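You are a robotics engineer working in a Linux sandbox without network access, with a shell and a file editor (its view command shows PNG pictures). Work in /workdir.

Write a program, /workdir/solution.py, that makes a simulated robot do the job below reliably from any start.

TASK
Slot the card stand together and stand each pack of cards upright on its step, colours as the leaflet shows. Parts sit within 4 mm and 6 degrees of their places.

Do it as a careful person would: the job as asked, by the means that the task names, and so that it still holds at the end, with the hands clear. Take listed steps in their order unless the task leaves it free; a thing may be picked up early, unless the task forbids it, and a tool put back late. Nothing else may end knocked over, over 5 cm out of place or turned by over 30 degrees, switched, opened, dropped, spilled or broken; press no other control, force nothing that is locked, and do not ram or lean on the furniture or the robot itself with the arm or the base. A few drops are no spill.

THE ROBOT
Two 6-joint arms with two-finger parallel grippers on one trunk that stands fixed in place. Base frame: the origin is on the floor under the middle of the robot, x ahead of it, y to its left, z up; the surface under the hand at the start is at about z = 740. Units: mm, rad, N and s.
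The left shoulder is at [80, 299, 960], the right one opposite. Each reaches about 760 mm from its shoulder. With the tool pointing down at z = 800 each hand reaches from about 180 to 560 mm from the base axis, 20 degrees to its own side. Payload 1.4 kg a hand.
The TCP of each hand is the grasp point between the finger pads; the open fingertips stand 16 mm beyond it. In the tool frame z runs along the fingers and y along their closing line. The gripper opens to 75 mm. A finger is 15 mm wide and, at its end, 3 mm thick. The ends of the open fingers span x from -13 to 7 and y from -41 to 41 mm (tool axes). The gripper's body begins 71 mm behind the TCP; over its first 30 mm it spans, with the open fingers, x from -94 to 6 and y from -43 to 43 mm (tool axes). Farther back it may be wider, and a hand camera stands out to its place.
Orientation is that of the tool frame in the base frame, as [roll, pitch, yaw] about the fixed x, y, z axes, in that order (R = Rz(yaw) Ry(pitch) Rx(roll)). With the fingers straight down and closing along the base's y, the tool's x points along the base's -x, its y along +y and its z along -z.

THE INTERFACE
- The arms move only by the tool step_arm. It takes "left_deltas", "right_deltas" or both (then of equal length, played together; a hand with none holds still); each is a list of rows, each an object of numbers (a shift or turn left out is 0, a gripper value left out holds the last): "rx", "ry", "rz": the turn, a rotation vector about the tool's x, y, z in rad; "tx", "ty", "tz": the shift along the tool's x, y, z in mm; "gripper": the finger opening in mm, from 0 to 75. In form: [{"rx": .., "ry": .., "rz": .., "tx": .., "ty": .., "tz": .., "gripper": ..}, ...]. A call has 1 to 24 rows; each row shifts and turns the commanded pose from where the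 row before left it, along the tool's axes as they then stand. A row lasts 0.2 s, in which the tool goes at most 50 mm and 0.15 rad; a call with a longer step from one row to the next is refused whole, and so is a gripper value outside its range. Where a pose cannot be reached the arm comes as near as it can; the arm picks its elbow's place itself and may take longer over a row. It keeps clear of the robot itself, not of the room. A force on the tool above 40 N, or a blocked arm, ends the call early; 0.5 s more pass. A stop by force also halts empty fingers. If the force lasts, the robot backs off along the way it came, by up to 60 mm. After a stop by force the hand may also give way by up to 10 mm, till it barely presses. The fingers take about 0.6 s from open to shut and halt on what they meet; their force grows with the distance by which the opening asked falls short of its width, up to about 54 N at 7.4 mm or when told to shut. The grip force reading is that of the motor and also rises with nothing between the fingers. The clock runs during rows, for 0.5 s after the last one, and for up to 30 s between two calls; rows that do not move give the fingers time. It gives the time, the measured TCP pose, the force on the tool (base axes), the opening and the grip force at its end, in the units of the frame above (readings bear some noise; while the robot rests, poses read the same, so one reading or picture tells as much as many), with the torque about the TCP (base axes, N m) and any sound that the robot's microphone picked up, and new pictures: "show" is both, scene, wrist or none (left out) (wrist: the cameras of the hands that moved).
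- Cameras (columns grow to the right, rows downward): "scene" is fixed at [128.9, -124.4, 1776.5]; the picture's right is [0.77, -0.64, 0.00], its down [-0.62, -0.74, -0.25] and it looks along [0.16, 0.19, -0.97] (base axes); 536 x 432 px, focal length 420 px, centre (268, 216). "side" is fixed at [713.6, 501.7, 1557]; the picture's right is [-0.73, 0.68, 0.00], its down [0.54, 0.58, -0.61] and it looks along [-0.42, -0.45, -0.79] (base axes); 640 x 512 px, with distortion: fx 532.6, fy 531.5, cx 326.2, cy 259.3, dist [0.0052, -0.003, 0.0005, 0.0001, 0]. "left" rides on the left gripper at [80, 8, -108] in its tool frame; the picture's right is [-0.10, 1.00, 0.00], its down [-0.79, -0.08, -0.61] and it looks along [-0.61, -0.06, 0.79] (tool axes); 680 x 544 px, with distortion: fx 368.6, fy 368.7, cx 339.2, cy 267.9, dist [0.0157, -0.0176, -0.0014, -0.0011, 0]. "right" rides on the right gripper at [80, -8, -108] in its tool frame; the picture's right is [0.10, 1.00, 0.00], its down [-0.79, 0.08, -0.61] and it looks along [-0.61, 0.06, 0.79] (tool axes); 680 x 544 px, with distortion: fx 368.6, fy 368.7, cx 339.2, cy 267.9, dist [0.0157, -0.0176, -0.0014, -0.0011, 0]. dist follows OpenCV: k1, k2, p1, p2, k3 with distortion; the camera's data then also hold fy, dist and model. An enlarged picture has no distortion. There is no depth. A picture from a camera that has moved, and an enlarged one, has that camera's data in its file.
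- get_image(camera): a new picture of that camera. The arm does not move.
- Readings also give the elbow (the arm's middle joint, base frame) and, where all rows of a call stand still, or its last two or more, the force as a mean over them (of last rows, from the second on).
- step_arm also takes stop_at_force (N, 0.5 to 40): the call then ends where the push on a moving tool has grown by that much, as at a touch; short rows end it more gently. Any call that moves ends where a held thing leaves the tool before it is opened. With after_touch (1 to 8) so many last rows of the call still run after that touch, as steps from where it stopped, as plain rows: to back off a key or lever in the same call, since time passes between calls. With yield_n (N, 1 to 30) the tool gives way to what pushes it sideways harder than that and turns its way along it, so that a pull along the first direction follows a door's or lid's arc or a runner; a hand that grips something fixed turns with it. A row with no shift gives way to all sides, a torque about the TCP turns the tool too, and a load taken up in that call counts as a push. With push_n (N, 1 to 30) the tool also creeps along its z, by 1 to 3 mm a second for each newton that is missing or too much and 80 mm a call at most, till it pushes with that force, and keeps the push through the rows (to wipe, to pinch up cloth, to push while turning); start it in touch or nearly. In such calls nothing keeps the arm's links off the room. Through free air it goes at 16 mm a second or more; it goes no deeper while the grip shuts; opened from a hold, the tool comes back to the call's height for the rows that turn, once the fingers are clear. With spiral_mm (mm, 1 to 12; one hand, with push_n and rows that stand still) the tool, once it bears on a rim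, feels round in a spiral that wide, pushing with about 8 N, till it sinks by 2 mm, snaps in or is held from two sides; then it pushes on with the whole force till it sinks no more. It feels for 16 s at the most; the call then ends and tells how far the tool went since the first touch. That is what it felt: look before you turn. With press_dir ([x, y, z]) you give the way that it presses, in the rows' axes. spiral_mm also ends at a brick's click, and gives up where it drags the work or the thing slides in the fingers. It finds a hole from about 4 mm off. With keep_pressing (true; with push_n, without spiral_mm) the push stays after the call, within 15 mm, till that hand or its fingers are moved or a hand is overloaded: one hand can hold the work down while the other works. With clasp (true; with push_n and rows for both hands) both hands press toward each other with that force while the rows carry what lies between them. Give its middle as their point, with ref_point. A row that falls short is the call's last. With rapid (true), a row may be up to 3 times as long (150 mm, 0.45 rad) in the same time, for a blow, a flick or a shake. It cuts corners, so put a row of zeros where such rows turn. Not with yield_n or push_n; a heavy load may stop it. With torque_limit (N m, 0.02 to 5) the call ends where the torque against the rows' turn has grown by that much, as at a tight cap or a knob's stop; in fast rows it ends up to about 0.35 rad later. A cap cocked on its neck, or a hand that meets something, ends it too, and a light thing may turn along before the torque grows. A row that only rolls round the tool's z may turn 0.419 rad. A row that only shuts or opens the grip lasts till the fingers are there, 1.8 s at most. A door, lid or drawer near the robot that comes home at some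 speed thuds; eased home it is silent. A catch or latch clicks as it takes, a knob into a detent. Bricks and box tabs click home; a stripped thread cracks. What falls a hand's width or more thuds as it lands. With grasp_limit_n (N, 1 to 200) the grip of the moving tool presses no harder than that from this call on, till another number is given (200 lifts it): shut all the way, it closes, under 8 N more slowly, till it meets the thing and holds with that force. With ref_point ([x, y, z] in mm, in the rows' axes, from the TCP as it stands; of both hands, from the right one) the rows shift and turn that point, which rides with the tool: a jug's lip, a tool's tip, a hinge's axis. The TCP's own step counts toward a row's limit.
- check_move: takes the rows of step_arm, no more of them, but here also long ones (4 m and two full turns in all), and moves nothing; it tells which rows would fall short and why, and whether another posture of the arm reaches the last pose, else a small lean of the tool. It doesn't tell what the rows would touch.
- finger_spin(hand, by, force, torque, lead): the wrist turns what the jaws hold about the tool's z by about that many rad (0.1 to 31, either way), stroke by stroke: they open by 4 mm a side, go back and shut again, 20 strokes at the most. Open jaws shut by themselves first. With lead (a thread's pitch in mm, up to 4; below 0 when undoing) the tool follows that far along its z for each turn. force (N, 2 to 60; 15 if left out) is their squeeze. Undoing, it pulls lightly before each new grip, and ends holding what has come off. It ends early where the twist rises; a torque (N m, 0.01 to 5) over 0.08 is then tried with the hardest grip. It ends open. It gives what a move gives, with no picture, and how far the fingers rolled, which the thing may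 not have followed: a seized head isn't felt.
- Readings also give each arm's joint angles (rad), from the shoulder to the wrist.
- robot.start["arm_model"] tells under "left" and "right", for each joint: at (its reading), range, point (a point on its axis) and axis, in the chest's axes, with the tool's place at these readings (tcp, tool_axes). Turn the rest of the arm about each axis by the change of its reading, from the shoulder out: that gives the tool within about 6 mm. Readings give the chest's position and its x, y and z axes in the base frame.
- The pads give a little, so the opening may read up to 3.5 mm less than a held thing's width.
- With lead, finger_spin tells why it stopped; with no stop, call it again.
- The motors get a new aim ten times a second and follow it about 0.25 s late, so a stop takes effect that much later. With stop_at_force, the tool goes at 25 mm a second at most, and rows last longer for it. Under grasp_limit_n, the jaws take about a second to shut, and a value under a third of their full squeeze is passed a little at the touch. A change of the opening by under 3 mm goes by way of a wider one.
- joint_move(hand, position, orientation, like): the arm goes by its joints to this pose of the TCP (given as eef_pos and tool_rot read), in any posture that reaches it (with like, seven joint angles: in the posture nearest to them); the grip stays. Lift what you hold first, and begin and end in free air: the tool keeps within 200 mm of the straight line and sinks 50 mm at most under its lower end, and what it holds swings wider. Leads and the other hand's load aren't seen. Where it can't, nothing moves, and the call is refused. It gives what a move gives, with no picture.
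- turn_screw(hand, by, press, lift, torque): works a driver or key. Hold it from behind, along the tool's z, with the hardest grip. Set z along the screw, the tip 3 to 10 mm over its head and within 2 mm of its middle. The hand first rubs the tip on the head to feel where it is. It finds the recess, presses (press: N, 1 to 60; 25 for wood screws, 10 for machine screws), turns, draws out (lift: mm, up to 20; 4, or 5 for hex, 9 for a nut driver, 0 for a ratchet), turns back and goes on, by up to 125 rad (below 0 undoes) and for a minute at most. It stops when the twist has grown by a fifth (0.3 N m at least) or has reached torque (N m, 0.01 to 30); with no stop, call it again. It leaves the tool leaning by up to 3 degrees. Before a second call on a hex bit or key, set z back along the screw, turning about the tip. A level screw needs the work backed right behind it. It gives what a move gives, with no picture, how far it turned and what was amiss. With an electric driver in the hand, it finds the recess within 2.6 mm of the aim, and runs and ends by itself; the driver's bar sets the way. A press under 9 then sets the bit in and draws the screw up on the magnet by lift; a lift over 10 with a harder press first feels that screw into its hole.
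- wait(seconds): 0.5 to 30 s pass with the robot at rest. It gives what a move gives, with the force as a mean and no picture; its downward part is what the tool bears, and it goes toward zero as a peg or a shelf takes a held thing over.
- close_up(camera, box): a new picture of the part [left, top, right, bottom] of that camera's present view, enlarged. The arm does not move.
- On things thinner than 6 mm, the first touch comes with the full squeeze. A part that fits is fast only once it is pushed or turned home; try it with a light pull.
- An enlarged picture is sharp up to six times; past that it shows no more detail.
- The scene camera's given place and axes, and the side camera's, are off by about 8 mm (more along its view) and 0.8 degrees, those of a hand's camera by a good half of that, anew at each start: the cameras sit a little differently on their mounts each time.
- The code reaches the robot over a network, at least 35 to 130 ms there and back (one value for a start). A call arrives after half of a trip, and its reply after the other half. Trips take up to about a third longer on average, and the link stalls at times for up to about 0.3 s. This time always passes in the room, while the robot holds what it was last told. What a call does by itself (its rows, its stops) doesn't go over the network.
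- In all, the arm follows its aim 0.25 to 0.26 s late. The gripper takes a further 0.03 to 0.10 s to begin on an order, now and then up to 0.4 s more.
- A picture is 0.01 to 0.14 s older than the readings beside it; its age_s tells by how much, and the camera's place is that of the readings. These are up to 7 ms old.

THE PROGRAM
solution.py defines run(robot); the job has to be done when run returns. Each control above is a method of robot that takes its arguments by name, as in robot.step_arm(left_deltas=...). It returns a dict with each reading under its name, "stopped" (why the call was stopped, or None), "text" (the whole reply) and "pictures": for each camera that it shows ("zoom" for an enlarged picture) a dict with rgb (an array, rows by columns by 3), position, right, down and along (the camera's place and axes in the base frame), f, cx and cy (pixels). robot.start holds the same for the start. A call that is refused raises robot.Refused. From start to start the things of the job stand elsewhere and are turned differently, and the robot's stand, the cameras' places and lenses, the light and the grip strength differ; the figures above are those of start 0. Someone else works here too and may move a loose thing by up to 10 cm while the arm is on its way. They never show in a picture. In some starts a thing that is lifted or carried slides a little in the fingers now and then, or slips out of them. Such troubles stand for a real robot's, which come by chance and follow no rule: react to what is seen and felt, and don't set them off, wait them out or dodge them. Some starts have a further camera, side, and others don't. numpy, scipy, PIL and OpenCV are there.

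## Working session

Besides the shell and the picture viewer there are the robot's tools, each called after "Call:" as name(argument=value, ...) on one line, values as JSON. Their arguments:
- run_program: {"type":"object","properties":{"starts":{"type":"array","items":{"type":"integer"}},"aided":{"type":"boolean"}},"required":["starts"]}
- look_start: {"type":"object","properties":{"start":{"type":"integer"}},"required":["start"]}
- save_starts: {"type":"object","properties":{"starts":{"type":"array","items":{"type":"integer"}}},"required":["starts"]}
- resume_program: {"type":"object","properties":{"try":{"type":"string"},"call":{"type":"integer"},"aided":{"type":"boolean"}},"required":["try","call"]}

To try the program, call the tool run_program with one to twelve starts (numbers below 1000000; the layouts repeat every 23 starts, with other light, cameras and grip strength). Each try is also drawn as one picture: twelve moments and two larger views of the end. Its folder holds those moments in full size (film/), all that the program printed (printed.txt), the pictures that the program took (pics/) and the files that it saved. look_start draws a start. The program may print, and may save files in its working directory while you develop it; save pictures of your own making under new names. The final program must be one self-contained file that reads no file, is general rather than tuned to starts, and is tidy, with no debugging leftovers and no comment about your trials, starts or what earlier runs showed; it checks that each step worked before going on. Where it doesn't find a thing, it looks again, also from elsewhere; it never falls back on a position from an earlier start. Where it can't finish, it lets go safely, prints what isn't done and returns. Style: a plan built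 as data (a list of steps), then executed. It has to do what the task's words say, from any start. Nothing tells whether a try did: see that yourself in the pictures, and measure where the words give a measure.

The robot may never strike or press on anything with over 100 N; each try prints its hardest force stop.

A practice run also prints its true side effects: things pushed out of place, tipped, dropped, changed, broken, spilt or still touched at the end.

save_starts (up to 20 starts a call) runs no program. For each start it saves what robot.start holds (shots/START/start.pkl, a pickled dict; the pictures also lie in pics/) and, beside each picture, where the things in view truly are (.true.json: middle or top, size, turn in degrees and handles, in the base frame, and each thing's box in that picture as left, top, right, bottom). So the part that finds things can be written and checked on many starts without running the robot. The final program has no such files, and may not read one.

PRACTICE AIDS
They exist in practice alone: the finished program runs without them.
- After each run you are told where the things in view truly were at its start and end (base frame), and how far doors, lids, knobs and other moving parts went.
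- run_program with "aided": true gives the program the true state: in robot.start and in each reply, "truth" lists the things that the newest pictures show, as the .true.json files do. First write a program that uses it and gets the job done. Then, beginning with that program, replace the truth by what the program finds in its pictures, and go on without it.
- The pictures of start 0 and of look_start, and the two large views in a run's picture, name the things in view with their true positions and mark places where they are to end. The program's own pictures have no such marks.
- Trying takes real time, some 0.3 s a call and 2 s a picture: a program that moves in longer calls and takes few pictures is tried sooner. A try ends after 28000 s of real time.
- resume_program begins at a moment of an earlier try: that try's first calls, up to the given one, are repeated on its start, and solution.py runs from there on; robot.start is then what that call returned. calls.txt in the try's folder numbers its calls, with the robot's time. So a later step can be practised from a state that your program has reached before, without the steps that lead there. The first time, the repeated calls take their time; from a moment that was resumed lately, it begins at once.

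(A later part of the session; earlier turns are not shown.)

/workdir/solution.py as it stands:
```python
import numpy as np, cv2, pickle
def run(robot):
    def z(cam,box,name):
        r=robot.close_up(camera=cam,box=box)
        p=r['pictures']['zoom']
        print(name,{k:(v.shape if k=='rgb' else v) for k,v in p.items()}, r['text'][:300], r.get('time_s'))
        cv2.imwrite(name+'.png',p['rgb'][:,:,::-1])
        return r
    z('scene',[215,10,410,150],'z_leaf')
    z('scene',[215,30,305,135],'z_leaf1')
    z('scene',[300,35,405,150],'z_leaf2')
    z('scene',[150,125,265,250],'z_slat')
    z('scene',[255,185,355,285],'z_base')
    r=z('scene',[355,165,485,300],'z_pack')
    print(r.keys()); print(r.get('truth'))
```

View /workdir/v/a.png

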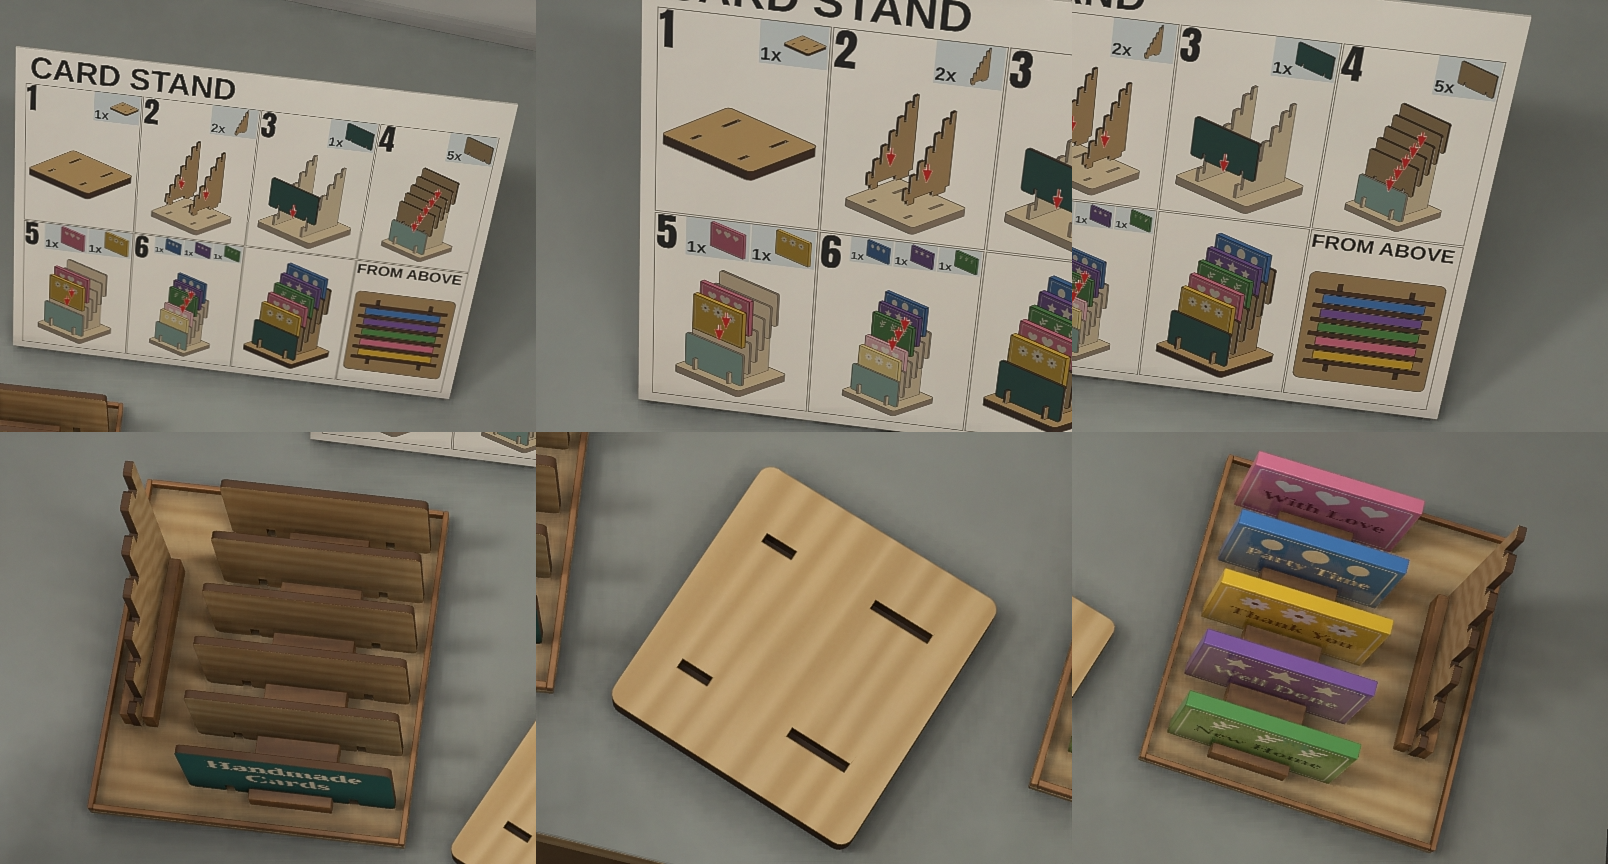

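Call:
look_start(start=4)

```text
time_s: 0.0
left_eef_pos: [266.1, 462.1, 960.8]
left_tool_rot: [3.123, -0.007, -3.135]
left_contact_force: [-1.2, 0.9, -1.2]
left_torque: [0.03, 0.02, -0.01]
left_grip_width: 74.9
left_finger_force: 0.1
left_joint angles: [-0.565, 0.099, 0.0, 1.799, 1.239, 1.592, -0.559]
left_elbow: [97.0, 323.7, 1223.4]
right_eef_pos: [260.9, -464.6, 1021.4]
right_tool_rot: [3.135, 0.0, 3.14]
right_contact_force: [0.4, -0.4, -0.4]
right_torque: [0.0, 0.0, -0.02]
right_grip_width: 74.9
right_finger_force: 0.0
right_joint angles: [-0.595, 0.101, 0.0, 1.553, 1.489, 1.566, -0.593]
right_elbow: [101.4, -324.5, 1223.4]
chest position: [0.0, 0.0, 960.0]
chest axes: [[1.0, 0.0, 0.0], [0.0, 1.0, 0.0], [0.0, 0.0, 1.0]]
pictures: runs/004_start4/pics/000_scene.png, runs/004_start4/pics/000_right.png, runs/004_start4/pics/000_left.png, runs/004_start4/pics/000_side.png
```

View /workdir/runs/003_start4/film.png

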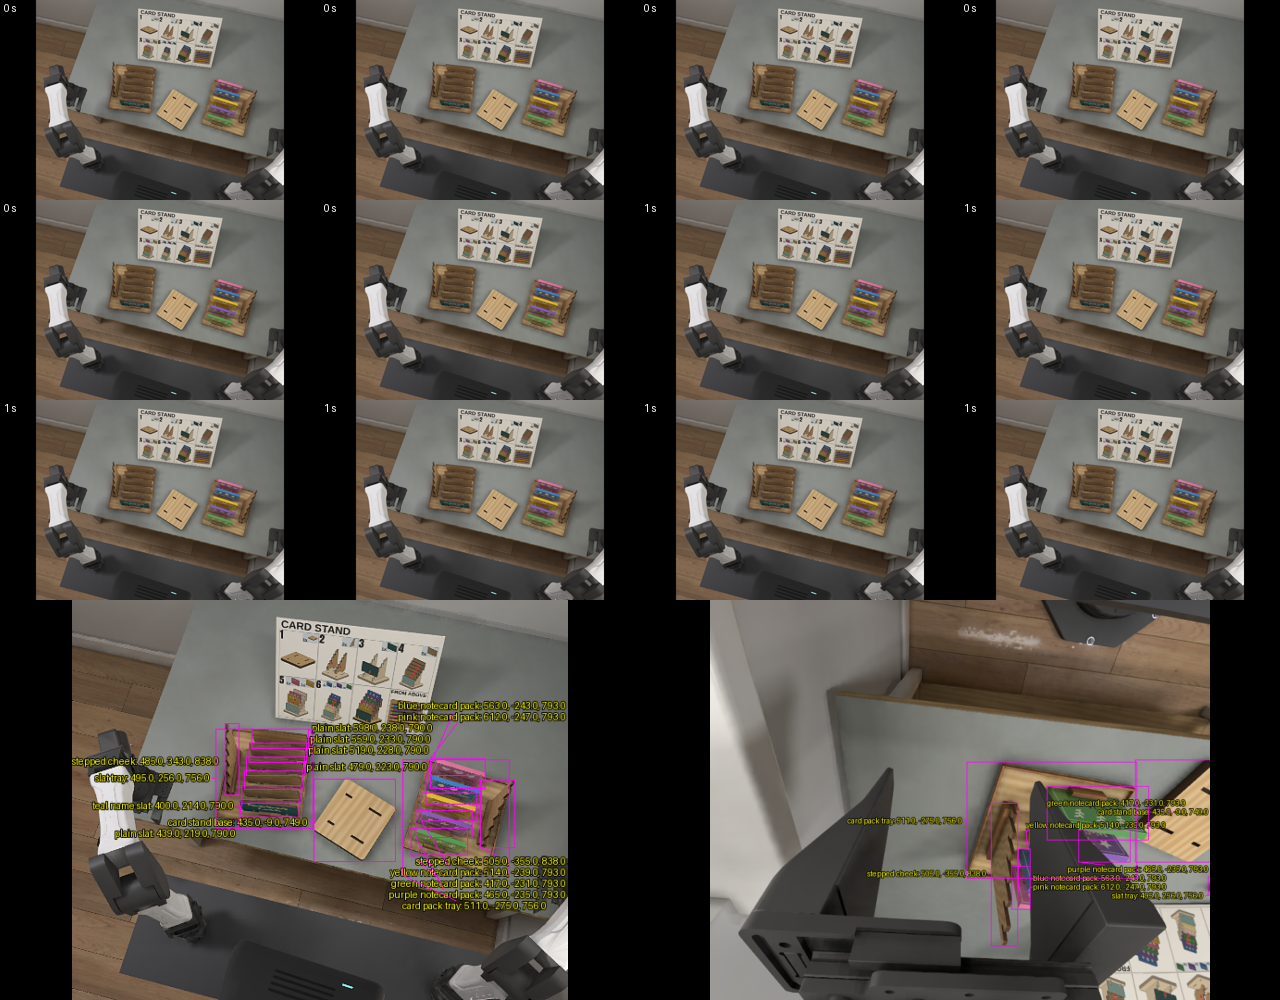

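```bash
cd /workdir; cat > dev/x_base.py <<'E'
import numpy as np, cv2, pickle, time, os, sys
from scipy.spatial.transform import Rotation as Rot
def rv(v): return Rot.from_rotvec(v).as_matrix()
def lg(R): return Rot.from_matrix(R).as_rotvec()
def TT(R=None,p=(0,0,0)):
    T=np.eye(4); T[:3,3]=p
    if R is not None: T[:3,:3]=R
    return T
def inv(T):
    return TT(T[:3,:3].T,-T[:3,:3].T@T[:3,3])
def Rz(a): return rv([0,0,a])
def Ry(a): return rv([0,a,0])
def Rx(a): return rv([a,0,0])
DOWN=np.diag([-1.,1,-1])
D=np.pi/180
class Kin:
    def __init__(s,m,chest):
        k=[0,1,3,4,5,6]
        s.q0=np.array(m['at'])[k]; s.rng=np.array(m['range'])[k]
        s.pt=np.array(m['point'])[k]+chest; s.ax=np.array(m['axis'])[k]; s.ax/=np.linalg.norm(s.ax,axis=1)[:,None]
        s.T0=TT(Rot.from_matrix(np.array(m['tool_axes']).T).as_matrix(),np.array(m['tcp'])+chest)
    def fk(s,q,jac=False):
        T=np.eye(4); A=[];P=[]
        for i in range(6):
            A.append(T[:3,:3]@s.ax[i]);P.append(T[:3,:3]@s.pt[i]+T[:3,3])
            R=rv(s.ax[i]*(q[i]-s.q0[i])); T=T@TT(R,s.pt[i]-R@s.pt[i])
        T=T@s.T0
        if jac:
            A=np.array(A);P=np.array(P)
            return T,np.vstack([np.cross(A,T[:3,3]-P).T,A.T])
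        return T
    def ik(s,G,q):
        q=np.array(q,float)
        W=np.array([1,1,1,200,200,200.])
        for i in range(60):
            T,J=s.fk(q,True)
            e=np.r_[G[:3,3]-T[:3,3],lg(G[:3,:3]@T[:3,:3].T)]*W
            if np.abs(e).max()<1e-3: break
            J=J*W[:,None]
            dq=np.linalg.solve(J.T@J+np.eye(6)*10,J.T@e)
            q=q+dq/max(1,np.abs(dq).max()/0.3)
        return q,np.abs(e).max()
class R_:
    def __init__(s,robot):
        s.r=robot; s.last=robot.start; s.log=[]
        s.cmd={h:s.pose(h) for h in('left','right')}
        s.kin={h:Kin(robot.start['arm_model'][h],np.array([0,0,960.])) for h in s.cmd}
        s.rec('start',robot.start)
    def rec(s,tag,r):
        s.log.append(dict(tag=tag,r=r,cmd={h:c.copy() for h,c in s.cmd.items()},last={k:v for k,v in s.last.items() if k!='pictures'},wall=time.time()))
    def save(s): pickle.dump(s.log,open('log.pkl','wb'))
    def pose(s,h): return TT(Rot.from_euler('xyz',s.last[h+'_tool_rot']).as_matrix(),s.last[h+'_eef_pos'])
    def q(s,h): return np.array(s.last[h+'_joint angles'])[[0,1,3,4,5,6]]
    def move(s,h,G,v=30,w=0.12,grip=None,still=1,tag='move',**kw):
        C=s.cmd[h]; dp=G[:3,3]-C[:3,3]; dr=lg(C[:3,:3].T@G[:3,:3])
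        n=int(max(1,np.ceil(np.linalg.norm(dp)/v),np.ceil(np.linalg.norm(dr)/w)))
        Ts=[TT(C[:3,:3]@rv(dr*t),C[:3,3]+dp*t) for t in np.linspace(0,1,n+1)]+[G]*still
        rows=[]
        for a,b in zip(Ts,Ts[1:]):
            d=inv(a)@b; row=dict(zip(('tx','ty','tz','rx','ry','rz'),map(float,np.r_[d[:3,3],lg(d[:3,:3])])))
            if grip is not None: row['gripper']=grip
            rows.append(row)
        for i in range(0,len(rows),24):
            s.last=s.r.step_arm(**{h+'_deltas':rows[i:i+24]},**kw)
            if s.last['stopped']: print('STOP',s.last['stopped'])
        s.cmd[h]=G.copy(); s.rec(tag,s.last)
        return s.last
    def show(s,h,tag=''):
        P=s.pose(h);C=s.cmd[h]
        qc,_=s.kin[h].ik(C,s.q(h))
        print(tag,s.last['time_s'],'dp',np.round(P[:3,3]-C[:3,3],1),'dq',np.round((s.q(h)-qc)*1000,0),'F',s.last[h+'_contact_force'],s.last[h+'_grip_width'],s.last[h+'_finger_force'])
    def img(s,cam,tag='img'):
        r=s.r.get_image(camera=cam); s.rec(tag,r); return r['pictures'][cam]
    def zoom(s,cam,box,tag='zoom'):
        r=s.r.close_up(camera=cam,box=[int(b) for b in box]); r['cam']=cam; s.rec(tag,r); return r['pictures']['zoom']
    def zoom_at(s,cam,pic,P,rad,tag='zoom'):
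        d=np.array(P)-pic['position']; z=d@pic['along']
        u=pic['cx']+pic['f']*(d@pic['right'])/z; v=pic['cy']+pic['f']*(d@pic['down'])/z; r=pic['f']*rad/z
        H,W=pic['rgb'].shape[:2]
        try: return s.zoom(cam,[max(0,u-r*1.25),max(0,v-r),min(W,u+r*1.25),min(H,v+r)],tag)
        except s.r.Refused as e: print('refused',e)
E
cat > dev/x1.py <<'E'
def run(robot):
    print(os.getcwd(),sys.version,os.cpu_count())
    R=R_(robot); h='left'
    G=TT(Rz(-30*D)@DOWN,[400,20,900])
    R.move(h,G); R.show(h,'a')
    for i in range(3):
        R.move(h,G); R.show(h,'still')
    G=TT(Rz(-30*D)@DOWN,[440,0,860])
    R.move(h,G); R.show(h,'b'); R.img(h)
    for ax in range(3):
        for d in [2]*6+[-2]*10+[2]*4:
            G=G.copy(); G[ax,3]+=d
            R.move(h,G,still=0); R.show(h,f'ax{ax} {d}')
    print(R.last['text'])
    R.save()
E
cat dev/x_base.py dev/x1.py > solution.py
```

```text
(no output)
```

Call:
run_program(starts=[4], aided=true)

```text
start 4: the program ran to its end; ended at 59 s after 66 calls; force stops 0; side effects: none; picture: runs/005_start4/film.png
truly, at the start (base frame, mm): card stand base middle [435.0, -9.0, 749.0], turned 161.0 degrees; stepped cheek middle [485.0, 343.0, 838.0], turned -83.0 degrees; stepped cheek middle [505.0, -355.0, 838.0], turned -95.0 degrees; teal name slat middle [400.0, 214.0, 790.0], turned -83.0 degrees; plain slat middle [439.0, 219.0, 790.0], turned -83.0 degrees; plain slat middle [479.0, 223.0, 790.0], turned -83.0 degrees; plain slat middle [519.0, 228.0, 790.0], turned -83.0 degrees; plain slat middle [559.0, 233.0, 790.0], turned -83.0 degrees; plain slat middle [598.0, 238.0, 790.0], turned -83.0 degrees; yellow notecard pack middle [514.0, -239.0, 793.0], turned -95.0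 degrees; pink notecard pack middle [612.0, -247.0, 793.0], turned -95.0 degrees; green notecard pack middle [417.0, -231.0, 793.0], turned -95.0 degrees; purple notecard pack middle [465.0, -235.0, 793.0], turned -95.0 degrees; blue notecard pack middle [563.0, -243.0, 793.0], turned -95.0 degrees; slat tray middle [495.0, 256.0, 756.0], turned -83.0 degrees; card pack tray middle [511.0, -275.0, 756.0], turned -95.0 degrees
truly, at the end (base frame, mm): card stand base middle [435.0, -9.0, 749.0], turned 161.0 degrees; stepped cheek middle [485.0, 343.0, 838.0], turned -83.0 degrees; stepped cheek middle [505.0, -355.0, 838.0], turned -95.0 degrees; teal name slat middle [400.0, 214.0, 790.0], turned -83.0 degrees; plain slat middle [439.0, 219.0, 790.0], turned -83.0 degrees; plain slat middle [479.0, 223.0, 790.0], turned -83.0 degrees; plain slat middle [519.0, 228.0, 790.0], turned -83.0 degrees; plain slat middle [559.0, 233.0, 790.0], turned -83.0 degrees; plain slat middle [598.0, 238.0, 790.0], turned -83.0 degrees; yellow notecard pack middle [514.0, -239.0, 793.0], turned -95.0 degrees; pink notecard pack middle [612.0, -247.0, 793.0], turned -95.0 degrees; green notecard pack middle [417.0, -231.0, 793.0], turned -95.0 degrees; purple notecard pack middle [465.0, -235.0, 793.0], turned -95.0 degrees; blue notecard pack middle [563.0, -243.0, 793.0], turned -95.0 degrees; slat tray middle [495.0, 256.0, 756.0], turned -83.0 degrees; card pack tray middle [511.0, -275.0, 756.0], turned -95.0 degrees
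20.6   9.9   2.4] dq [  11. -306.  600. -275.    2.   10.] F [-1.1, 0.2, -1.6] 74.9 0.0
ax2 2 46.3 dp [-19.7   9.2   4.8] dq [ 11. -65.  91. -24.   2.  10.] F [-0.6, 0.4, -0.9] 74.9 0.0
ax2 2 47.1 dp [-19.9   9.3   4.6] dq [ 11. -16.   0.  33.   2.  10.] F [-2.0, 0.7, -1.8] 74.9 0.1
ax2 -2 47.9 dp [-19.6   9.1   6.7] dq [ 11. -20.   0.  40.   2.  10.] F [1.9, -0.5, -0.6] 74.9 0.1
ax2 -2 48.8 dp [-19.9   9.    8. ] dq [  11. -123.  199.  -73.    2.   10.] F [1.5, -1.4, -0.6] 74.9 0.0
ax2 -2 49.6 dp [-19.8   9.2   8.3] dq [  11. -309.  582. -262.    2.   10.] F [3.2, -1.8, 0.8] 74.9 0.1
ax2 -2 50.4 dp [-20.1   9.2   7.6] dq [  11. -316.  600. -270.    2.   10.] F [2.9, -2.1, 1.4] 74.9 0.0
ax2 -2 51.2 dp [-19.8   9.1   8.2] dq [  11. -317.  600. -272.    2.   10.] F [2.8, -1.5, 0.5] 74.9 0.1
ax2 -2 52.0 dp [-20.2   9.6   6.5] dq [  11. -316.  600. -276.    2.   10.] F [3.9, -3.9, 0.6] 74.9 0.1
ax2 -2 52.9 dp [-21.1  10.3   4.6] dq [  11. -311.  600. -276.    2.   10.] F [2.7, -1.7, 0.5] 74.9 0.0
ax2 -2 53.7 dp [-20.9  10.    5.2] dq [  11. -313.  600. -276.    2.   10.] F [3.6, -3.2, 0.1] 74.9 0.2
ax2 -2 54.5 dp [-20.7   9.5   4.8] dq [  11. -311.  600. -279.    2.   10.] F [2.5, -2.4, 0.8] 74.9 0.0
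ax2 -2 55.3 dp [-20.8  10.2   4.9] dq [  11. -311.  600. -277.    2.   10.] F [3.3, -2.2, -0.1] 74.9 0.1
ax2 2 56.1 dp [-21.   10.1   3. ] dq [  11. -308.  600. -279.    2.   10.] F [1.9, -1.5, -0.4] 74.9 0.1
ax2 2 57.0 dp [-21.1  10.2   1.1] dq [  11. -304.  600. -282.    2.   10.] F [-0.6, -0.1, -0.6] 74.9 0.0
ax2 2 57.8 dp [-20.8   9.9   0.8] dq [  11. -305.  600. -283.    2.   10.] F [-0.8, 0.2, -1.0] 74.9 0.2
ax2 2 58.6 dp [-20.3  10.1   2.9] dq [   9. -307.  600. -283.    2.    8.] F [-3.1, 2.9, -1.0] 74.9 0.0
time_s: 58.6
left_eef_pos: [419.7, 10.1, 862.9]
left_tool_rot: [3.138, -0.005, 2.618]
left_contact_force: [-3.1, 2.9, -1.0]
left_torque: [-0.01, 0.0, 0.0]
left_grip_width: 74.9
left_finger_force: 0.0
left_joint angles: [0.665, 1.105, 0.0, 0.611, 1.431, 1.573, 0.141]
left_elbow: [261.2, 141.7, 1079.2]
right_eef_pos: [260.9, -464.5, 1021.3]
right_tool_rot: [3.135, 0.0, 3.142]
right_contact_force: [0.1, 0.0, 0.1]
right_torque: [0.02, -0.01, 0.0]
right_grip_width: 74.9
right_finger_force: 0.0
right_joint angles: [-0.595, 0.101, 0.0, 1.555, 1.489, 1.566, -0.593]
right_elbow: [101.4, -324.5, 1223.4]
left joints allow a turn about the tool's z of: [2.269, -1.92]
chest position: [0.0, 0.0, 960.0]
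chest axes: [[1.0, 0.0, 0.0], [0.0, 1.0, 0.0], [0.0, 0.0, 1.0]]
```

```bash
cd /workdir; head -68 $(ls -d runs/* | tail -1)/printed.txt
```

```text
/workdir/runs/005_start4 3.13.15 (main, Aug  5 2026, 12:25:43) [GCC 15.3.0] 2
a 4.0 dp [0.8 1.  3.9] dq [ -2. -18.  17. -10.   3.  -5.] F [-3.4, 2.5, -0.6] 74.9 0.0
still 5.0 dp [0.7 0.8 3.9] dq [ -0. -18.  17. -12.   3.  -5.] F [-3.5, 1.7, -0.5] 74.9 0.0
still 6.0 dp [0.8 0.8 3.9] dq [ -0. -18.  15. -12.   3.  -5.] F [-2.6, 2.6, 0.0] 74.9 0.2
still 7.1 dp [0.8 0.7 3.9] dq [ -0. -18.  15. -12.   3.  -5.] F [-2.8, 2.8, -0.8] 74.9 0.0
b 8.1 dp [-15.2   4.1  12.3] dq [ 12. -32.   0.  24.   2.  12.] F [2.0, -2.9, 0.2] 74.9 0.0
ax0 2 9.0 dp [-17.7   7.   11.3] dq [ 11. -29.   0.  33.   3.  13.] F [-2.2, 2.6, -0.8] 74.9 0.0
ax0 2 9.8 dp [-17.4   6.7  13.2] dq [ 11. -35.   0.  30.   3.  13.] F [-1.6, 0.9, -0.4] 74.9 0.0
ax0 2 10.7 dp [-18.1   7.9  13.7] dq [ 11. -36.   0.  31.   3.  12.] F [0.2, -0.2, -0.4] 74.9 0.0
ax0 2 11.5 dp [-20.1   7.8  13.5] dq [ 13. -37.   0.  32.   3.  14.] F [-1.1, 0.9, -0.8] 74.9 0.0
ax0 2 12.3 dp [-21.2   9.1   9.3] dq [ 11. -31.   0.  25.   2.  17.] F [-4.4, 2.4, -0.9] 74.9 0.1
ax0 2 13.1 dp [-20.9   8.8  11.6] dq [ 10. -36.   0.  22.   2.  17.] F [-1.8, 1.0, -1.3] 74.9 0.0
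ax0 -2 14.1 dp [-19.6   9.2  10.8] dq [  9. -34.   0.  21.   2.  15.] F [-3.0, 2.1, -0.8] 74.9 0.1
ax0 -2 14.9 dp [-18.4   9.4  10.1] dq [  7. -30.   0.  23.   2.  10.] F [-1.9, 2.3, -0.7] 74.9 0.0
ax0 -2 15.7 dp [-20.2  11.3   4.5] dq [  7. -17.   0.  31.   2.   8.] F [-1.8, 1.4, -0.6] 74.9 0.0
ax0 -2 16.6 dp [-19.4  11.1   3.7] dq [  6. -12.   0.  45.   2.   5.] F [5.0, -3.2, 0.3] 74.9 0.1
ax0 -2 17.6 dp [-19.4  11.8   4.7] dq [   6. -309.  600. -272.    2.    5.] F [5.8, -3.2, 0.7] 74.9 0.2
ax0 -2 18.4 dp [-18.8  12.8   3.9] dq [   4. -309.  600. -275.    2.    3.] F [1.4, 0.3, 0.8] 74.9 0.0
ax0 -2 19.2 dp [-19.1  12.8   3.5] dq [   4. -308.  600. -277.    2.    1.] F [4.1, -3.1, 0.4] 74.9 0.0
ax0 -2 20.0 dp [-19.1  12.7   3.7] dq [   4. -311.  600. -279.    2.    1.] F [5.5, -3.4, 1.7] 74.9 0.1
ax0 -2 20.9 dp [-18.6  13.5   3.4] dq [   4. -310.  600. -278.    2.   -2.] F [5.0, -3.5, 0.0] 74.9 0.0
ax0 -2 21.7 dp [-18.   13.    4.2] dq [   2. -365.  713. -334.    2.   -2.] F [3.6, -2.6, 0.3] 74.9 0.0
ax0 2 22.5 dp [-20.   13.3   4. ] dq [   5. -311.  600. -277.    2.    0.] F [-1.8, 0.6, -0.7] 74.9 0.0
ax0 2 23.3 dp [-19.4  11.3   7.9] dq [   7. -321.  600. -280.    2.    3.] F [-1.6, 1.2, -0.6] 74.9 0.1
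ax0 2 24.1 dp [-17.8  10.7  12.9] dq [   6. -330.  600. -283.    2.    5.] F [-5.6, 3.6, -1.0] 74.9 0.1
ax0 2 25.0 dp [-17.5   8.3  15.4] dq [   9. -336.  600. -286.    2.    7.] F [-3.4, 2.7, -0.7] 74.9 0.2
ax1 2 25.8 dp [-17.3   7.   15. ] dq [  10. -336.  600. -287.    2.   10.] F [1.4, -1.2, 0.3] 74.9 0.2
ax1 2 26.6 dp [-20.3   7.8  10.4] dq [  13. -324.  600. -280.    2.   13.] F [1.1, -1.2, 0.5] 74.9 0.0
ax1 2 27.4 dp [-20.5   7.8   8. ] dq [  13. -319.  600. -280.    2.   14.] F [2.0, -1.8, 1.0] 74.9 0.0
ax1 2 28.3 dp [-21.6   8.8   4.5] dq [  12. -311.  600. -279.    2.   15.] F [4.0, -2.5, 1.0] 74.9 0.0
ax1 2 29.1 dp [-21.7   9.1   4.1] dq [  12. -274.  524. -239.    2.   15.] F [3.6, -2.2, 0.0] 74.9 0.0
ax1 2 29.9 dp [-21.4   9.2   3.7] dq [  11. -272.  522. -239.    2.   15.] F [3.4, -3.8, -0.3] 74.9 0.1
ax1 -2 30.9 dp [-21.7  11.1   3.7] dq [   8. -242.  461. -206.    2.   13.] F [-3.7, 2.5, -0.5] 74.9 0.0
ax1 -2 31.7 dp [-20.3  10.6   6.5] dq [   9. -318.  600. -281.    2.   10.] F [-1.8, 2.1, -0.9] 74.9 0.0
ax1 -2 32.5 dp [-18.6  10.2  10.4] dq [   7. -326.  600. -284.    2.    7.] F [-2.5, 2.7, -0.8] 74.9 0.1
ax1 -2 33.3 dp [-16.2   9.9  16.1] dq [   4. -339.  600. -285.    2.    4.] F [-3.6, 2.5, -0.1] 74.9 0.0
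ax1 -2 34.1 dp [-15.5  11.1  15. ] dq [   3. -336.  600. -284.    2.    1.] F [-4.2, 2.3, -0.4] 74.9 0.0
ax1 -2 35.0 dp [-16.5  10.8  14.9] dq [   4. -337.  600. -284.    2.    1.] F [-5.0, 4.8, -0.7] 74.9 0.1
ax1 -2 35.9 dp [-15.9  11.6  15.3] dq [   2. -337.  600. -281.    2.   -2.] F [-3.4, 2.2, -1.2] 74.9 0.0
ax1 -2 36.8 dp [-16.5  10.7  15.6] dq [   5. -335.  600. -279.    2.   -1.] F [-3.2, 2.2, 0.4] 74.9 0.1
ax1 -2 37.6 dp [-16.1  10.7  15.9] dq [  3. -42.   0.  33.   2.  -1.] F [-2.1, 1.6, -0.1] 74.9 0.0
ax1 -2 38.4 dp [-16.5  11.   15.5] dq [  4. -43.   0.  29.   2.   0.] F [-4.3, 3.8, -1.9] 74.9 0.1
ax1 2 39.3 dp [-16.7  10.7  13.6] dq [  5. -37.   0.  31.   2.   1.] F [-2.2, 2.6, -0.4] 74.9 0.1
ax1 2 40.3 dp [-19.2  10.8   9. ] dq [   8. -316.  600. -259.    2.    4.] F [2.9, -0.6, 0.8] 74.9 0.1
ax1 2 41.1 dp [-20.4  11.3   3.9] dq [   8. -309.  600. -275.    2.    7.] F [0.4, -0.5, -0.7] 74.9 0.1
ax1 2 42.0 dp [-20.9   9.6   3.8] dq [  11. -310.  600. -279.    2.   10.] F [5.5, -4.5, 0.4] 74.9 0.0
ax2 2 43.0 dp [-21.8  10.6   1.8] dq [  11. -304.  600. -276.    2.   10.] F [-2.7, 2.5, -1.6] 74.9 0.0
ax2 2 43.8 dp [-21.4  10.    0.4] dq [  11. -304.  600. -281.    2.   10.] F [-0.7, 0.7, -0.5] 74.9 0.0
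ax2 2 44.6 dp [-19.7   9.2   3.5] dq [  11. -309.  600. -278.    2.   10.] F [-0.4, 0.7, -2.0] 74.9 0.0
ax2 2 45.5 dp [-20.6   9.9   2.4] dq [  11. -306.  600. -275.    2.   10.] F [-1.1, 0.2, -1.6] 74.9 0.0
ax2 2 46.3 dp [-19.7   9.2   4.8] dq [ 11. -65.  91. -24.   2.  10.] F [-0.6, 0.4, -0.9] 74.9 0.0
ax2 2 47.1 dp [-19.9   9.3   4.6] dq [ 11. -16.   0.  33.   2.  10.] F [-2.0, 0.7, -1.8] 74.9 0.1
ax2 -2 47.9 dp [-19.6   9.1   6.7] dq [ 11. -20.   0.  40.   2.  10.] F [1.9, -0.5, -0.6] 74.9 0.1
ax2 -2 48.8 dp [-19.9   9.    8. ] dq [  11. -123.  199.  -73.    2.   10.] F [1.5, -1.4, -0.6] 74.9 0.0
ax2 -2 49.6 dp [-19.8   9.2   8.3] dq [  11. -309.  582. -262.    2.   10.] F [3.2, -1.8, 0.8] 74.9 0.1
ax2 -2 50.4 dp [-20.1   9.2   7.6] dq [  11. -316.  600. -270.    2.   10.] F [2.9, -2.1, 1.4] 74.9 0.0
ax2 -2 51.2 dp [-19.8   9.1   8.2] dq [  11. -317.  600. -272.    2.   10.] F [2.8, -1.5, 0.5] 74.9 0.1
ax2 -2 52.0 dp [-20.2   9.6   6.5] dq [  11. -316.  600. -276.    2.   10.] F [3.9, -3.9, 0.6] 74.9 0.1
ax2 -2 52.9 dp [-21.1  10.3   4.6] dq [  11. -311.  600. -276.    2.   10.] F [2.7, -1.7, 0.5] 74.9 0.0
ax2 -2 53.7 dp [-20.9  10.    5.2] dq [  11. -313.  600. -276.    2.   10.] F [3.6, -3.2, 0.1] 74.9 0.2
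ax2 -2 54.5 dp [-20.7   9.5   4.8] dq [  11. -311.  600. -279.    2.   10.] F [2.5, -2.4, 0.8] 74.9 0.0
ax2 -2 55.3 dp [-20.8  10.2   4.9] dq [  11. -311.  600. -277.    2.   10.] F [3.3, -2.2, -0.1] 74.9 0.1
ax2 2 56.1 dp [-21.   10.1   3. ] dq [  11. -308.  600. -279.    2.   10.] F [1.9, -1.5, -0.4] 74.9 0.1
ax2 2 57.0 dp [-21.1  10.2   1.1] dq [  11. -304.  600. -282.    2.   10.] F [-0.6, -0.1, -0.6] 74.9 0.0
ax2 2 57.8 dp [-20.8   9.9   0.8] dq [  11. -305.  600. -283.    2.   10.] F [-0.8, 0.2, -1.0] 74.9 0.2
ax2 2 58.6 dp [-20.3  10.1   2.9] dq [   9. -307.  600. -283.    2.    8.] F [-3.1, 2.9, -1.0] 74.9 0.0
time_s: 58.6
left_eef_pos: [419.7, 10.1, 862.9]
```

```bash
cd /workdir; cat > dev/x2.py <<'E'
def run(robot):
    R=R_(robot); h='left'
    tr=robot.start['truth']
    def settle(h,G,n=2,**kw):
        R.move(h,G,**kw)
        for i in range(n):
            C=R.cmd[h].copy(); C[:3,3]+=G[:3,3]-R.pose(h)[:3,3]; R.move(h,C)
        print(np.round(R.pose(h)[:3,3]-G[:3,3],1))
    # right camera looking toward +y
    V=TT(Rz(60*D)@Ry(-35*D)@DOWN,[370,30,930])
    R.move('right',TT(DOWN,[300,-150,1020]))
    R.move('right',V); R.show('right')
    R.move(h,TT(DOWN,[425,393,1000]),grip=40)
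    p=R.img(h); R.zoom_at(h,p,[400,393,860],80)
    pr=R.img('right'); R.zoom_at('right',pr,[400,393,850],100)
    settle(h,TT(DOWN,[432,393,872]),v=15); R.img(h)
    R.move(h,R.cmd[h],grip=0,still=3); R.show(h,'grip'); R.img(h); R.zoom_at('right',pr,[400,393,850],100)
    G=R.cmd[h].copy(); G[2,3]+=130; R.move(h,G,v=10); R.show(h,'lift'); p=R.img(h)
    G=TT(DOWN,[432,230,1010]); R.move(h,G,v=15); R.show(h,'show'); p=R.img(h)
    c=np.array([400,230,975])
    pr=R.img('right'); R.zoom_at('right',pr,c,110)
    R.zoom_at('right',pr,c+[35,0,55],50);R.zoom_at('right',pr,c+[-30,0,-50],55)
    for cam in('scene','side'):
        R.zoom_at(cam,robot.start['pictures'][cam],c,110)
    R.save()
E
cat dev/x_base.py dev/x2.py > solution.py
cat > dev/mont.py <<'E'
import sys,glob,cv2,numpy as np,os
# mont.py run cols idx...
run=sys.argv[1]
if run=='last': run=sorted(glob.glob('/workdir/runs/*'),key=lambda s:int(os.path.basename(s).split('_')[0]))[-1]
elif not os.path.isdir(run): run=glob.glob('/workdir/runs/%03d_*'%int(run))[0]
cols=int(sys.argv[2]); fs=sorted(glob.glob(run+'/pics/*.png'))
if len(sys.argv)>3: fs=[f for i in sys.argv[3:] for f in fs if int(os.path.basename(f).split('_')[0])==int(i)]
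else: fs=[f for f in fs if not os.path.basename(f).startswith('000')]
W=int(os.environ.get('W',680));H=W*4//5
ims=[]
for f in fs:
    im=cv2.resize(cv2.imread(f),(W,H),interpolation=cv2.INTER_AREA); cv2.putText(im,os.path.basename(f)[:-4],(5,18),0,0.6,(0,255,255),1); ims.append(im)
while len(ims)%cols: ims.append(ims[0]*0)
cv2.imwrite('/workdir/v/a.png',np.vstack([np.hstack(ims[i:i+cols]) for i in range(0,len(ims),cols)]))
E
```

```text
(no output)
```

Call:
run_program(starts=[11], aided=true)

```text
start 11: the program ran to its end; ended at 20 s after 24 calls; force stops 0; side effects: stand cheek a is still touched; picture: runs/006_start11/film.png
truly, at the start (base frame, mm): card stand base middle [401.0, 36.0, 749.0], turned -101.0 degrees; stepped cheek middle [400.0, 393.0, 838.0], turned -90.0 degrees; stepped cheek middle [404.0, -319.0, 838.0], turned -81.0 degrees; teal name slat middle [300.0, 275.0, 790.0], turned -90.0 degrees; plain slat middle [340.0, 275.0, 790.0], turned -90.0 degrees; plain slat middle [380.0, 275.0, 790.0], turned -90.0 degrees; plain slat middle [420.0, 275.0, 790.0], turned -90.0 degrees; plain slat middle [460.0, 275.0, 790.0], turned -90.0 degrees; plain slat middle [500.0, 275.0, 790.0], turned -90.0 degrees; yellow notecard pack middle [385.0, -204.0, 793.0], turned -81.0 degrees; pink notecard pack middle [482.0, -188.0, 793.0], turned -81.0 degrees; green notecard pack middle [289.0, -220.0, 793.0], turned -81.0 degrees; purple notecard pack middle [337.0, -212.0, 793.0], turned -81.0 degrees; blue notecard pack middle [434.0, -196.0, 793.0], turned -81.0 degrees; card pack tray middle [391.0, -240.0, 756.0], turned -81.0 degrees; slat tray middle [400.0, 305.0, 756.0], turned -90.0 degrees
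truly, at the end (base frame, mm): card stand base middle [401.0, 36.0, 749.0], turned -101.0 degrees; stepped cheek middle [378.0, 235.0, 950.0], turned -89.0 degrees; stepped cheek middle [404.0, -319.0, 838.0], turned -81.0 degrees; teal name slat middle [300.0, 275.0, 790.0], turned -90.0 degrees; plain slat middle [340.0, 275.0, 790.0], turned -90.0 degrees; plain slat middle [380.0, 275.0, 790.0], turned -90.0 degrees; plain slat middle [420.0, 275.0, 790.0], turned -90.0 degrees; plain slat middle [460.0, 275.0, 790.0], turned -90.0 degrees; plain slat middle [500.0, 275.0, 790.0], turned -90.0 degrees; yellow notecard pack middle [385.0, -204.0, 793.0], turned -81.0 degrees; pink notecard pack middle [482.0, -188.0, 793.0], turned -81.0 degrees; green notecard pack middle [289.0, -220.0, 793.0], turned -81.0 degrees; purple notecard pack middle [337.0, -212.0, 793.0], turned -81.0 degrees; blue notecard pack middle [434.0, -196.0, 793.0], turned -81.0 degrees; slat tray middle [400.0, 305.0, 756.0], turned -90.0 degrees; card pack tray middle [391.0, -240.0, 756.0], turned -81.0 degrees
 4.0 dp [ 2.5 -1.8  8.5] dq [ -4. -11. -15.  19.  13.   8.] F [-0.6, -0.6, 0.9] 75.3 0.0
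[4.3 0.8 2.7]
grip 13.0 dp [-16.8   7.1   3.3] dq [-26. -84. 125. -59.  -9. -32.] F [-2.3, -1.1, -0.5] 5.4 60.0
lift 16.3 dp [-16.3   6.2 -25.2] dq [ -25. -164.  391. -226.   -9.  -28.] F [1.2, 0.1, 0.1] 5.4 59.6
show 19.4 dp [-17.1   7.4 -24.8] dq [ -14. -133.  315. -180.  -12.  -22.] F [1.6, 0.7, 0.0] 5.4 60.4
```

```bash
cd /workdir; W=500 python3 dev/mont.py last 4
```

```text
(no output)
```

View /workdir/v/a.png

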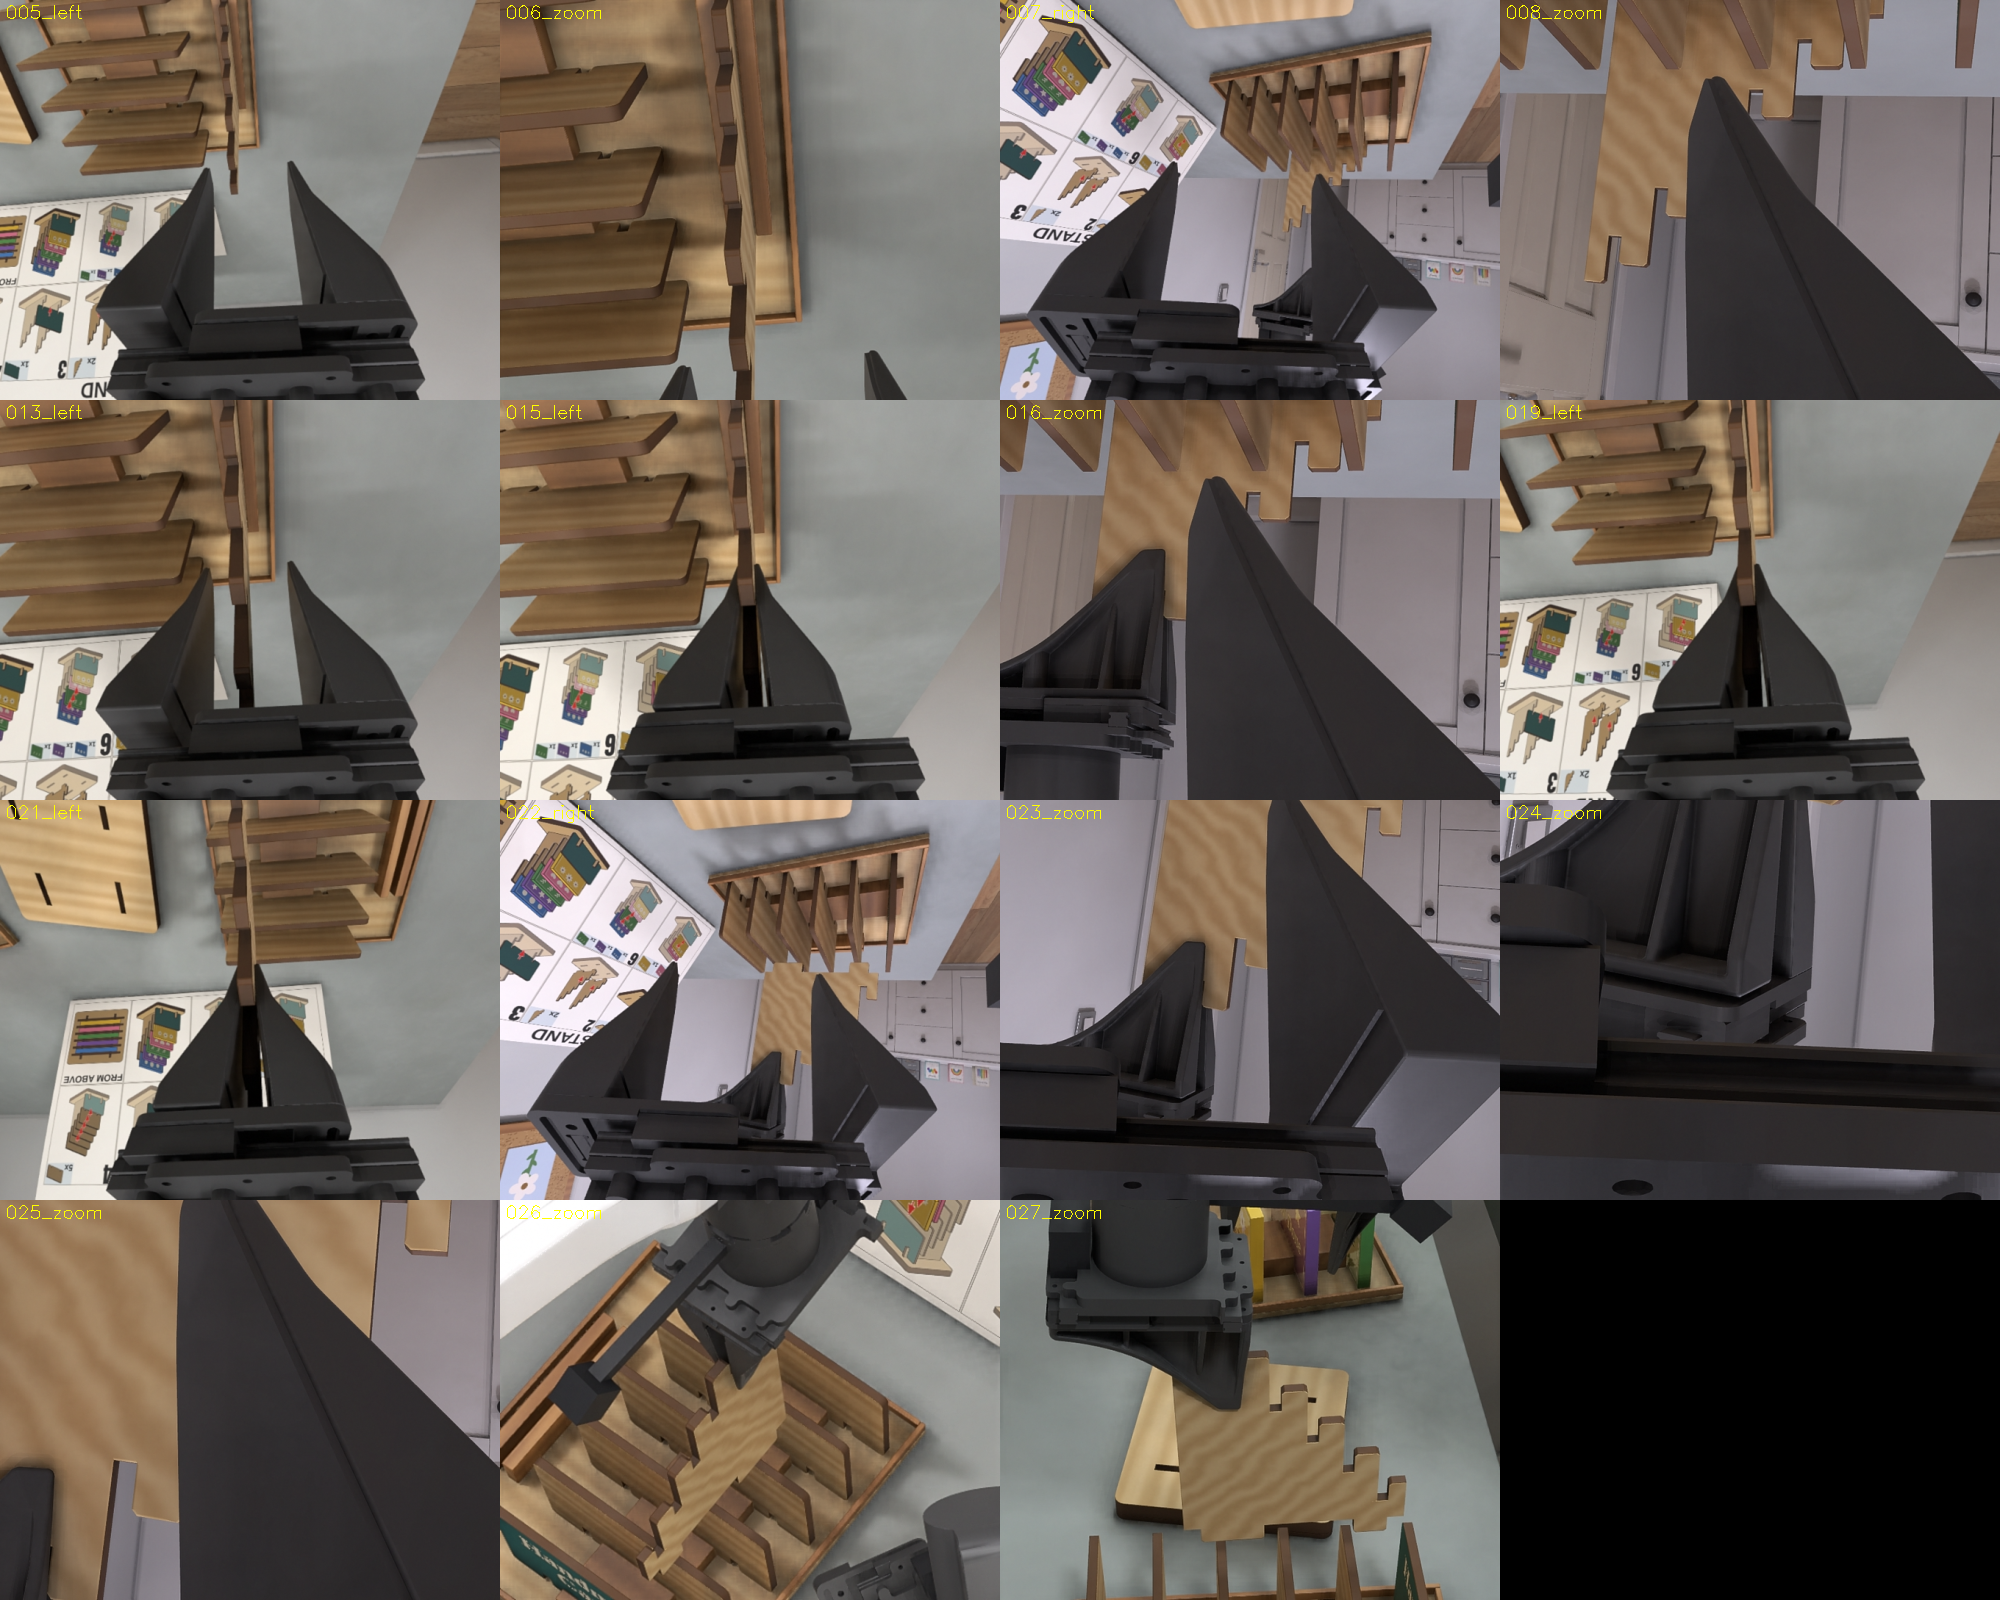

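```bash
cd /workdir; cat > dev/k.py <<'E'
exec(open('dev/x_base.py').read())
np.set_printoptions(precision=4,suppress=True,linewidth=150)
for s in (0,5):
  d=pickle.load(open(f'shots/{s}/start.pkl','rb'))
  for h in('left','right'):
    K=Kin(d['arm_model'][h],np.array([0,0,960.]))
    q=np.array([0,0,np.pi/2,np.pi/2,np.pi/2,0])
    T=np.eye(4);out=[]
    for i in range(6):
        out.append(np.r_[T[:3,:3]@K.pt[i]+T[:3,3],T[:3,:3]@K.ax[i]])
        R=rv(K.ax[i]*(q[i]-K.q0[i])); T=T@TT(R,K.pt[i]-R@K.pt[i])
    if s==0: print(np.array(out))
    print((T@K.T0)[:3].ravel())
    print(K.fk(np.array(d[h+'_joint angles'])[[0,1,3,4,5,6]])[:3,3]-d[h+'_eef_pos'])
L=pickle.load(open('runs/006_start11/log.pkl','rb'))
for e in L:
    t=e['r']['text']
    x=[l for l in t.split('\n') if not l.startswith(('left_','right_','chest','time_s'))]
    if e['tag']=='move': print(x,e['last']['left_joint angles'],e['last']['chest position'])
E
python3 dev/k.py
```

```text
[[  60.      300.      919.1       0.        0.       -1.    ]
 [  80.0422  300.0283  960.       -0.0001    1.        0.    ]
 [  80.0007  299.9987 1223.9568   -0.0001    1.        0.    ]
 [ 324.9829  299.9757 1284.0087   -0.0001    1.        0.    ]
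 [ 364.4985  299.993  1210.0073    1.        0.0001    0.    ]
 [ 325.0073  300.0268 1174.6844    0.       -0.        1.    ]]
[  -1.       -0.        0.      281.0178   -0.        1.       -0.      300.0151   -0.       -0.       -1.     1043.6712]
[0.2504 0.2104 0.2135]
[[  60.     -300.      919.1       0.        0.        1.    ]
 [  80.0384 -299.9747  960.       -0.        1.        0.    ]
 [  80.0369 -299.9357 1224.0294   -0.        1.        0.    ]
 [ 325.0034 -299.9375 1283.9742   -0.        1.        0.    ]
 [ 364.5578 -299.9803 1209.9644   -1.       -0.        0.    ]
 [ 324.9612 -299.9677 1174.6682   -0.0001   -0.       -1.    ]]
[  -1.       -0.       -0.0001  281.0297   -0.        1.       -0.     -300.0684    0.0001   -0.       -1.     1043.7012]
[-0.1566 -0.4557 -0.015 ]
[  -1.        0.0001    0.0001  281.0103    0.0001    1.       -0.      299.9578   -0.0001   -0.       -1.     1043.7134]
[0.0479 0.0896 0.349 ]
[  -1.        0.       -0.      280.9272    0.        1.        0.     -299.9997    0.        0.       -1.     1043.712 ]
[-0.1801 -0.0381  0.1324]
["right joints allow a turn about the tool's z of: [1.571, -2.618]"] [-0.66, 0.087, 0.0, 1.606, 1.438, 1.576, -0.654] [0.3, 0.1, 960.0]
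["right joints allow a turn about the tool's z of: [2.269, -1.745]"] [-0.66, 0.087, 0.0, 1.606, 1.438, 1.576, -0.654] [0.3, 0.1, 960.0]
['left hand out of reach, approached as far as the arm can: row 7 (row 7: joint 4 at its end (1 is at the shoulder); short by 20.0 mm and 0.0 rad)', "left joints allow a turn about the tool's z of: [1.745, -2.443]"] [-0.26, 0.522, 0.0, 1.077, 1.529, 1.571, -0.264] [0.3, 0.1, 960.0]
["left joints allow a turn about the tool's z of: [1.745, -2.443]"] [-0.251, 0.572, 0.0, 1.491, 1.056, 1.571, -0.255] [0.3, 0.1, 960.0]
["left joints allow a turn about the tool's z of: [1.92, -2.269]"] [-0.22, 0.635, 0.0, 1.44, 1.061, 1.571, -0.225] [0.3, 0.1, 960.0]
["left joints allow a turn about the tool's z of: [1.92, -2.269]"] [-0.22, 0.642, 0.0, 1.389, 1.082, 1.571, -0.222] [0.3, 0.1, 960.0]
["left joints allow a turn about the tool's z of: [1.92, -2.269]"] [-0.216, 0.648, 0.0, 1.382, 1.094, 1.562, -0.222] [0.3, 0.1, 960.0]
['left hand out of reach, approached as far as the arm can: row 12 (row 12: joint 4 at its end (1 is at the shoulder); short by 6.0 mm and 0.0 rad)', "left joints allow a turn about the tool's z of: [1.92, -2.269]"] [-0.215, 0.665, 0.0, 0.951, 1.527, 1.562, -0.218] [0.3, 0.1, 960.0]
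["left joints allow a turn about the tool's z of: [2.269, -1.92]"] [0.152, 0.536, 0.0, 1.121, 1.487, 1.559, 0.145] [0.3, 0.1, 960.0]
```

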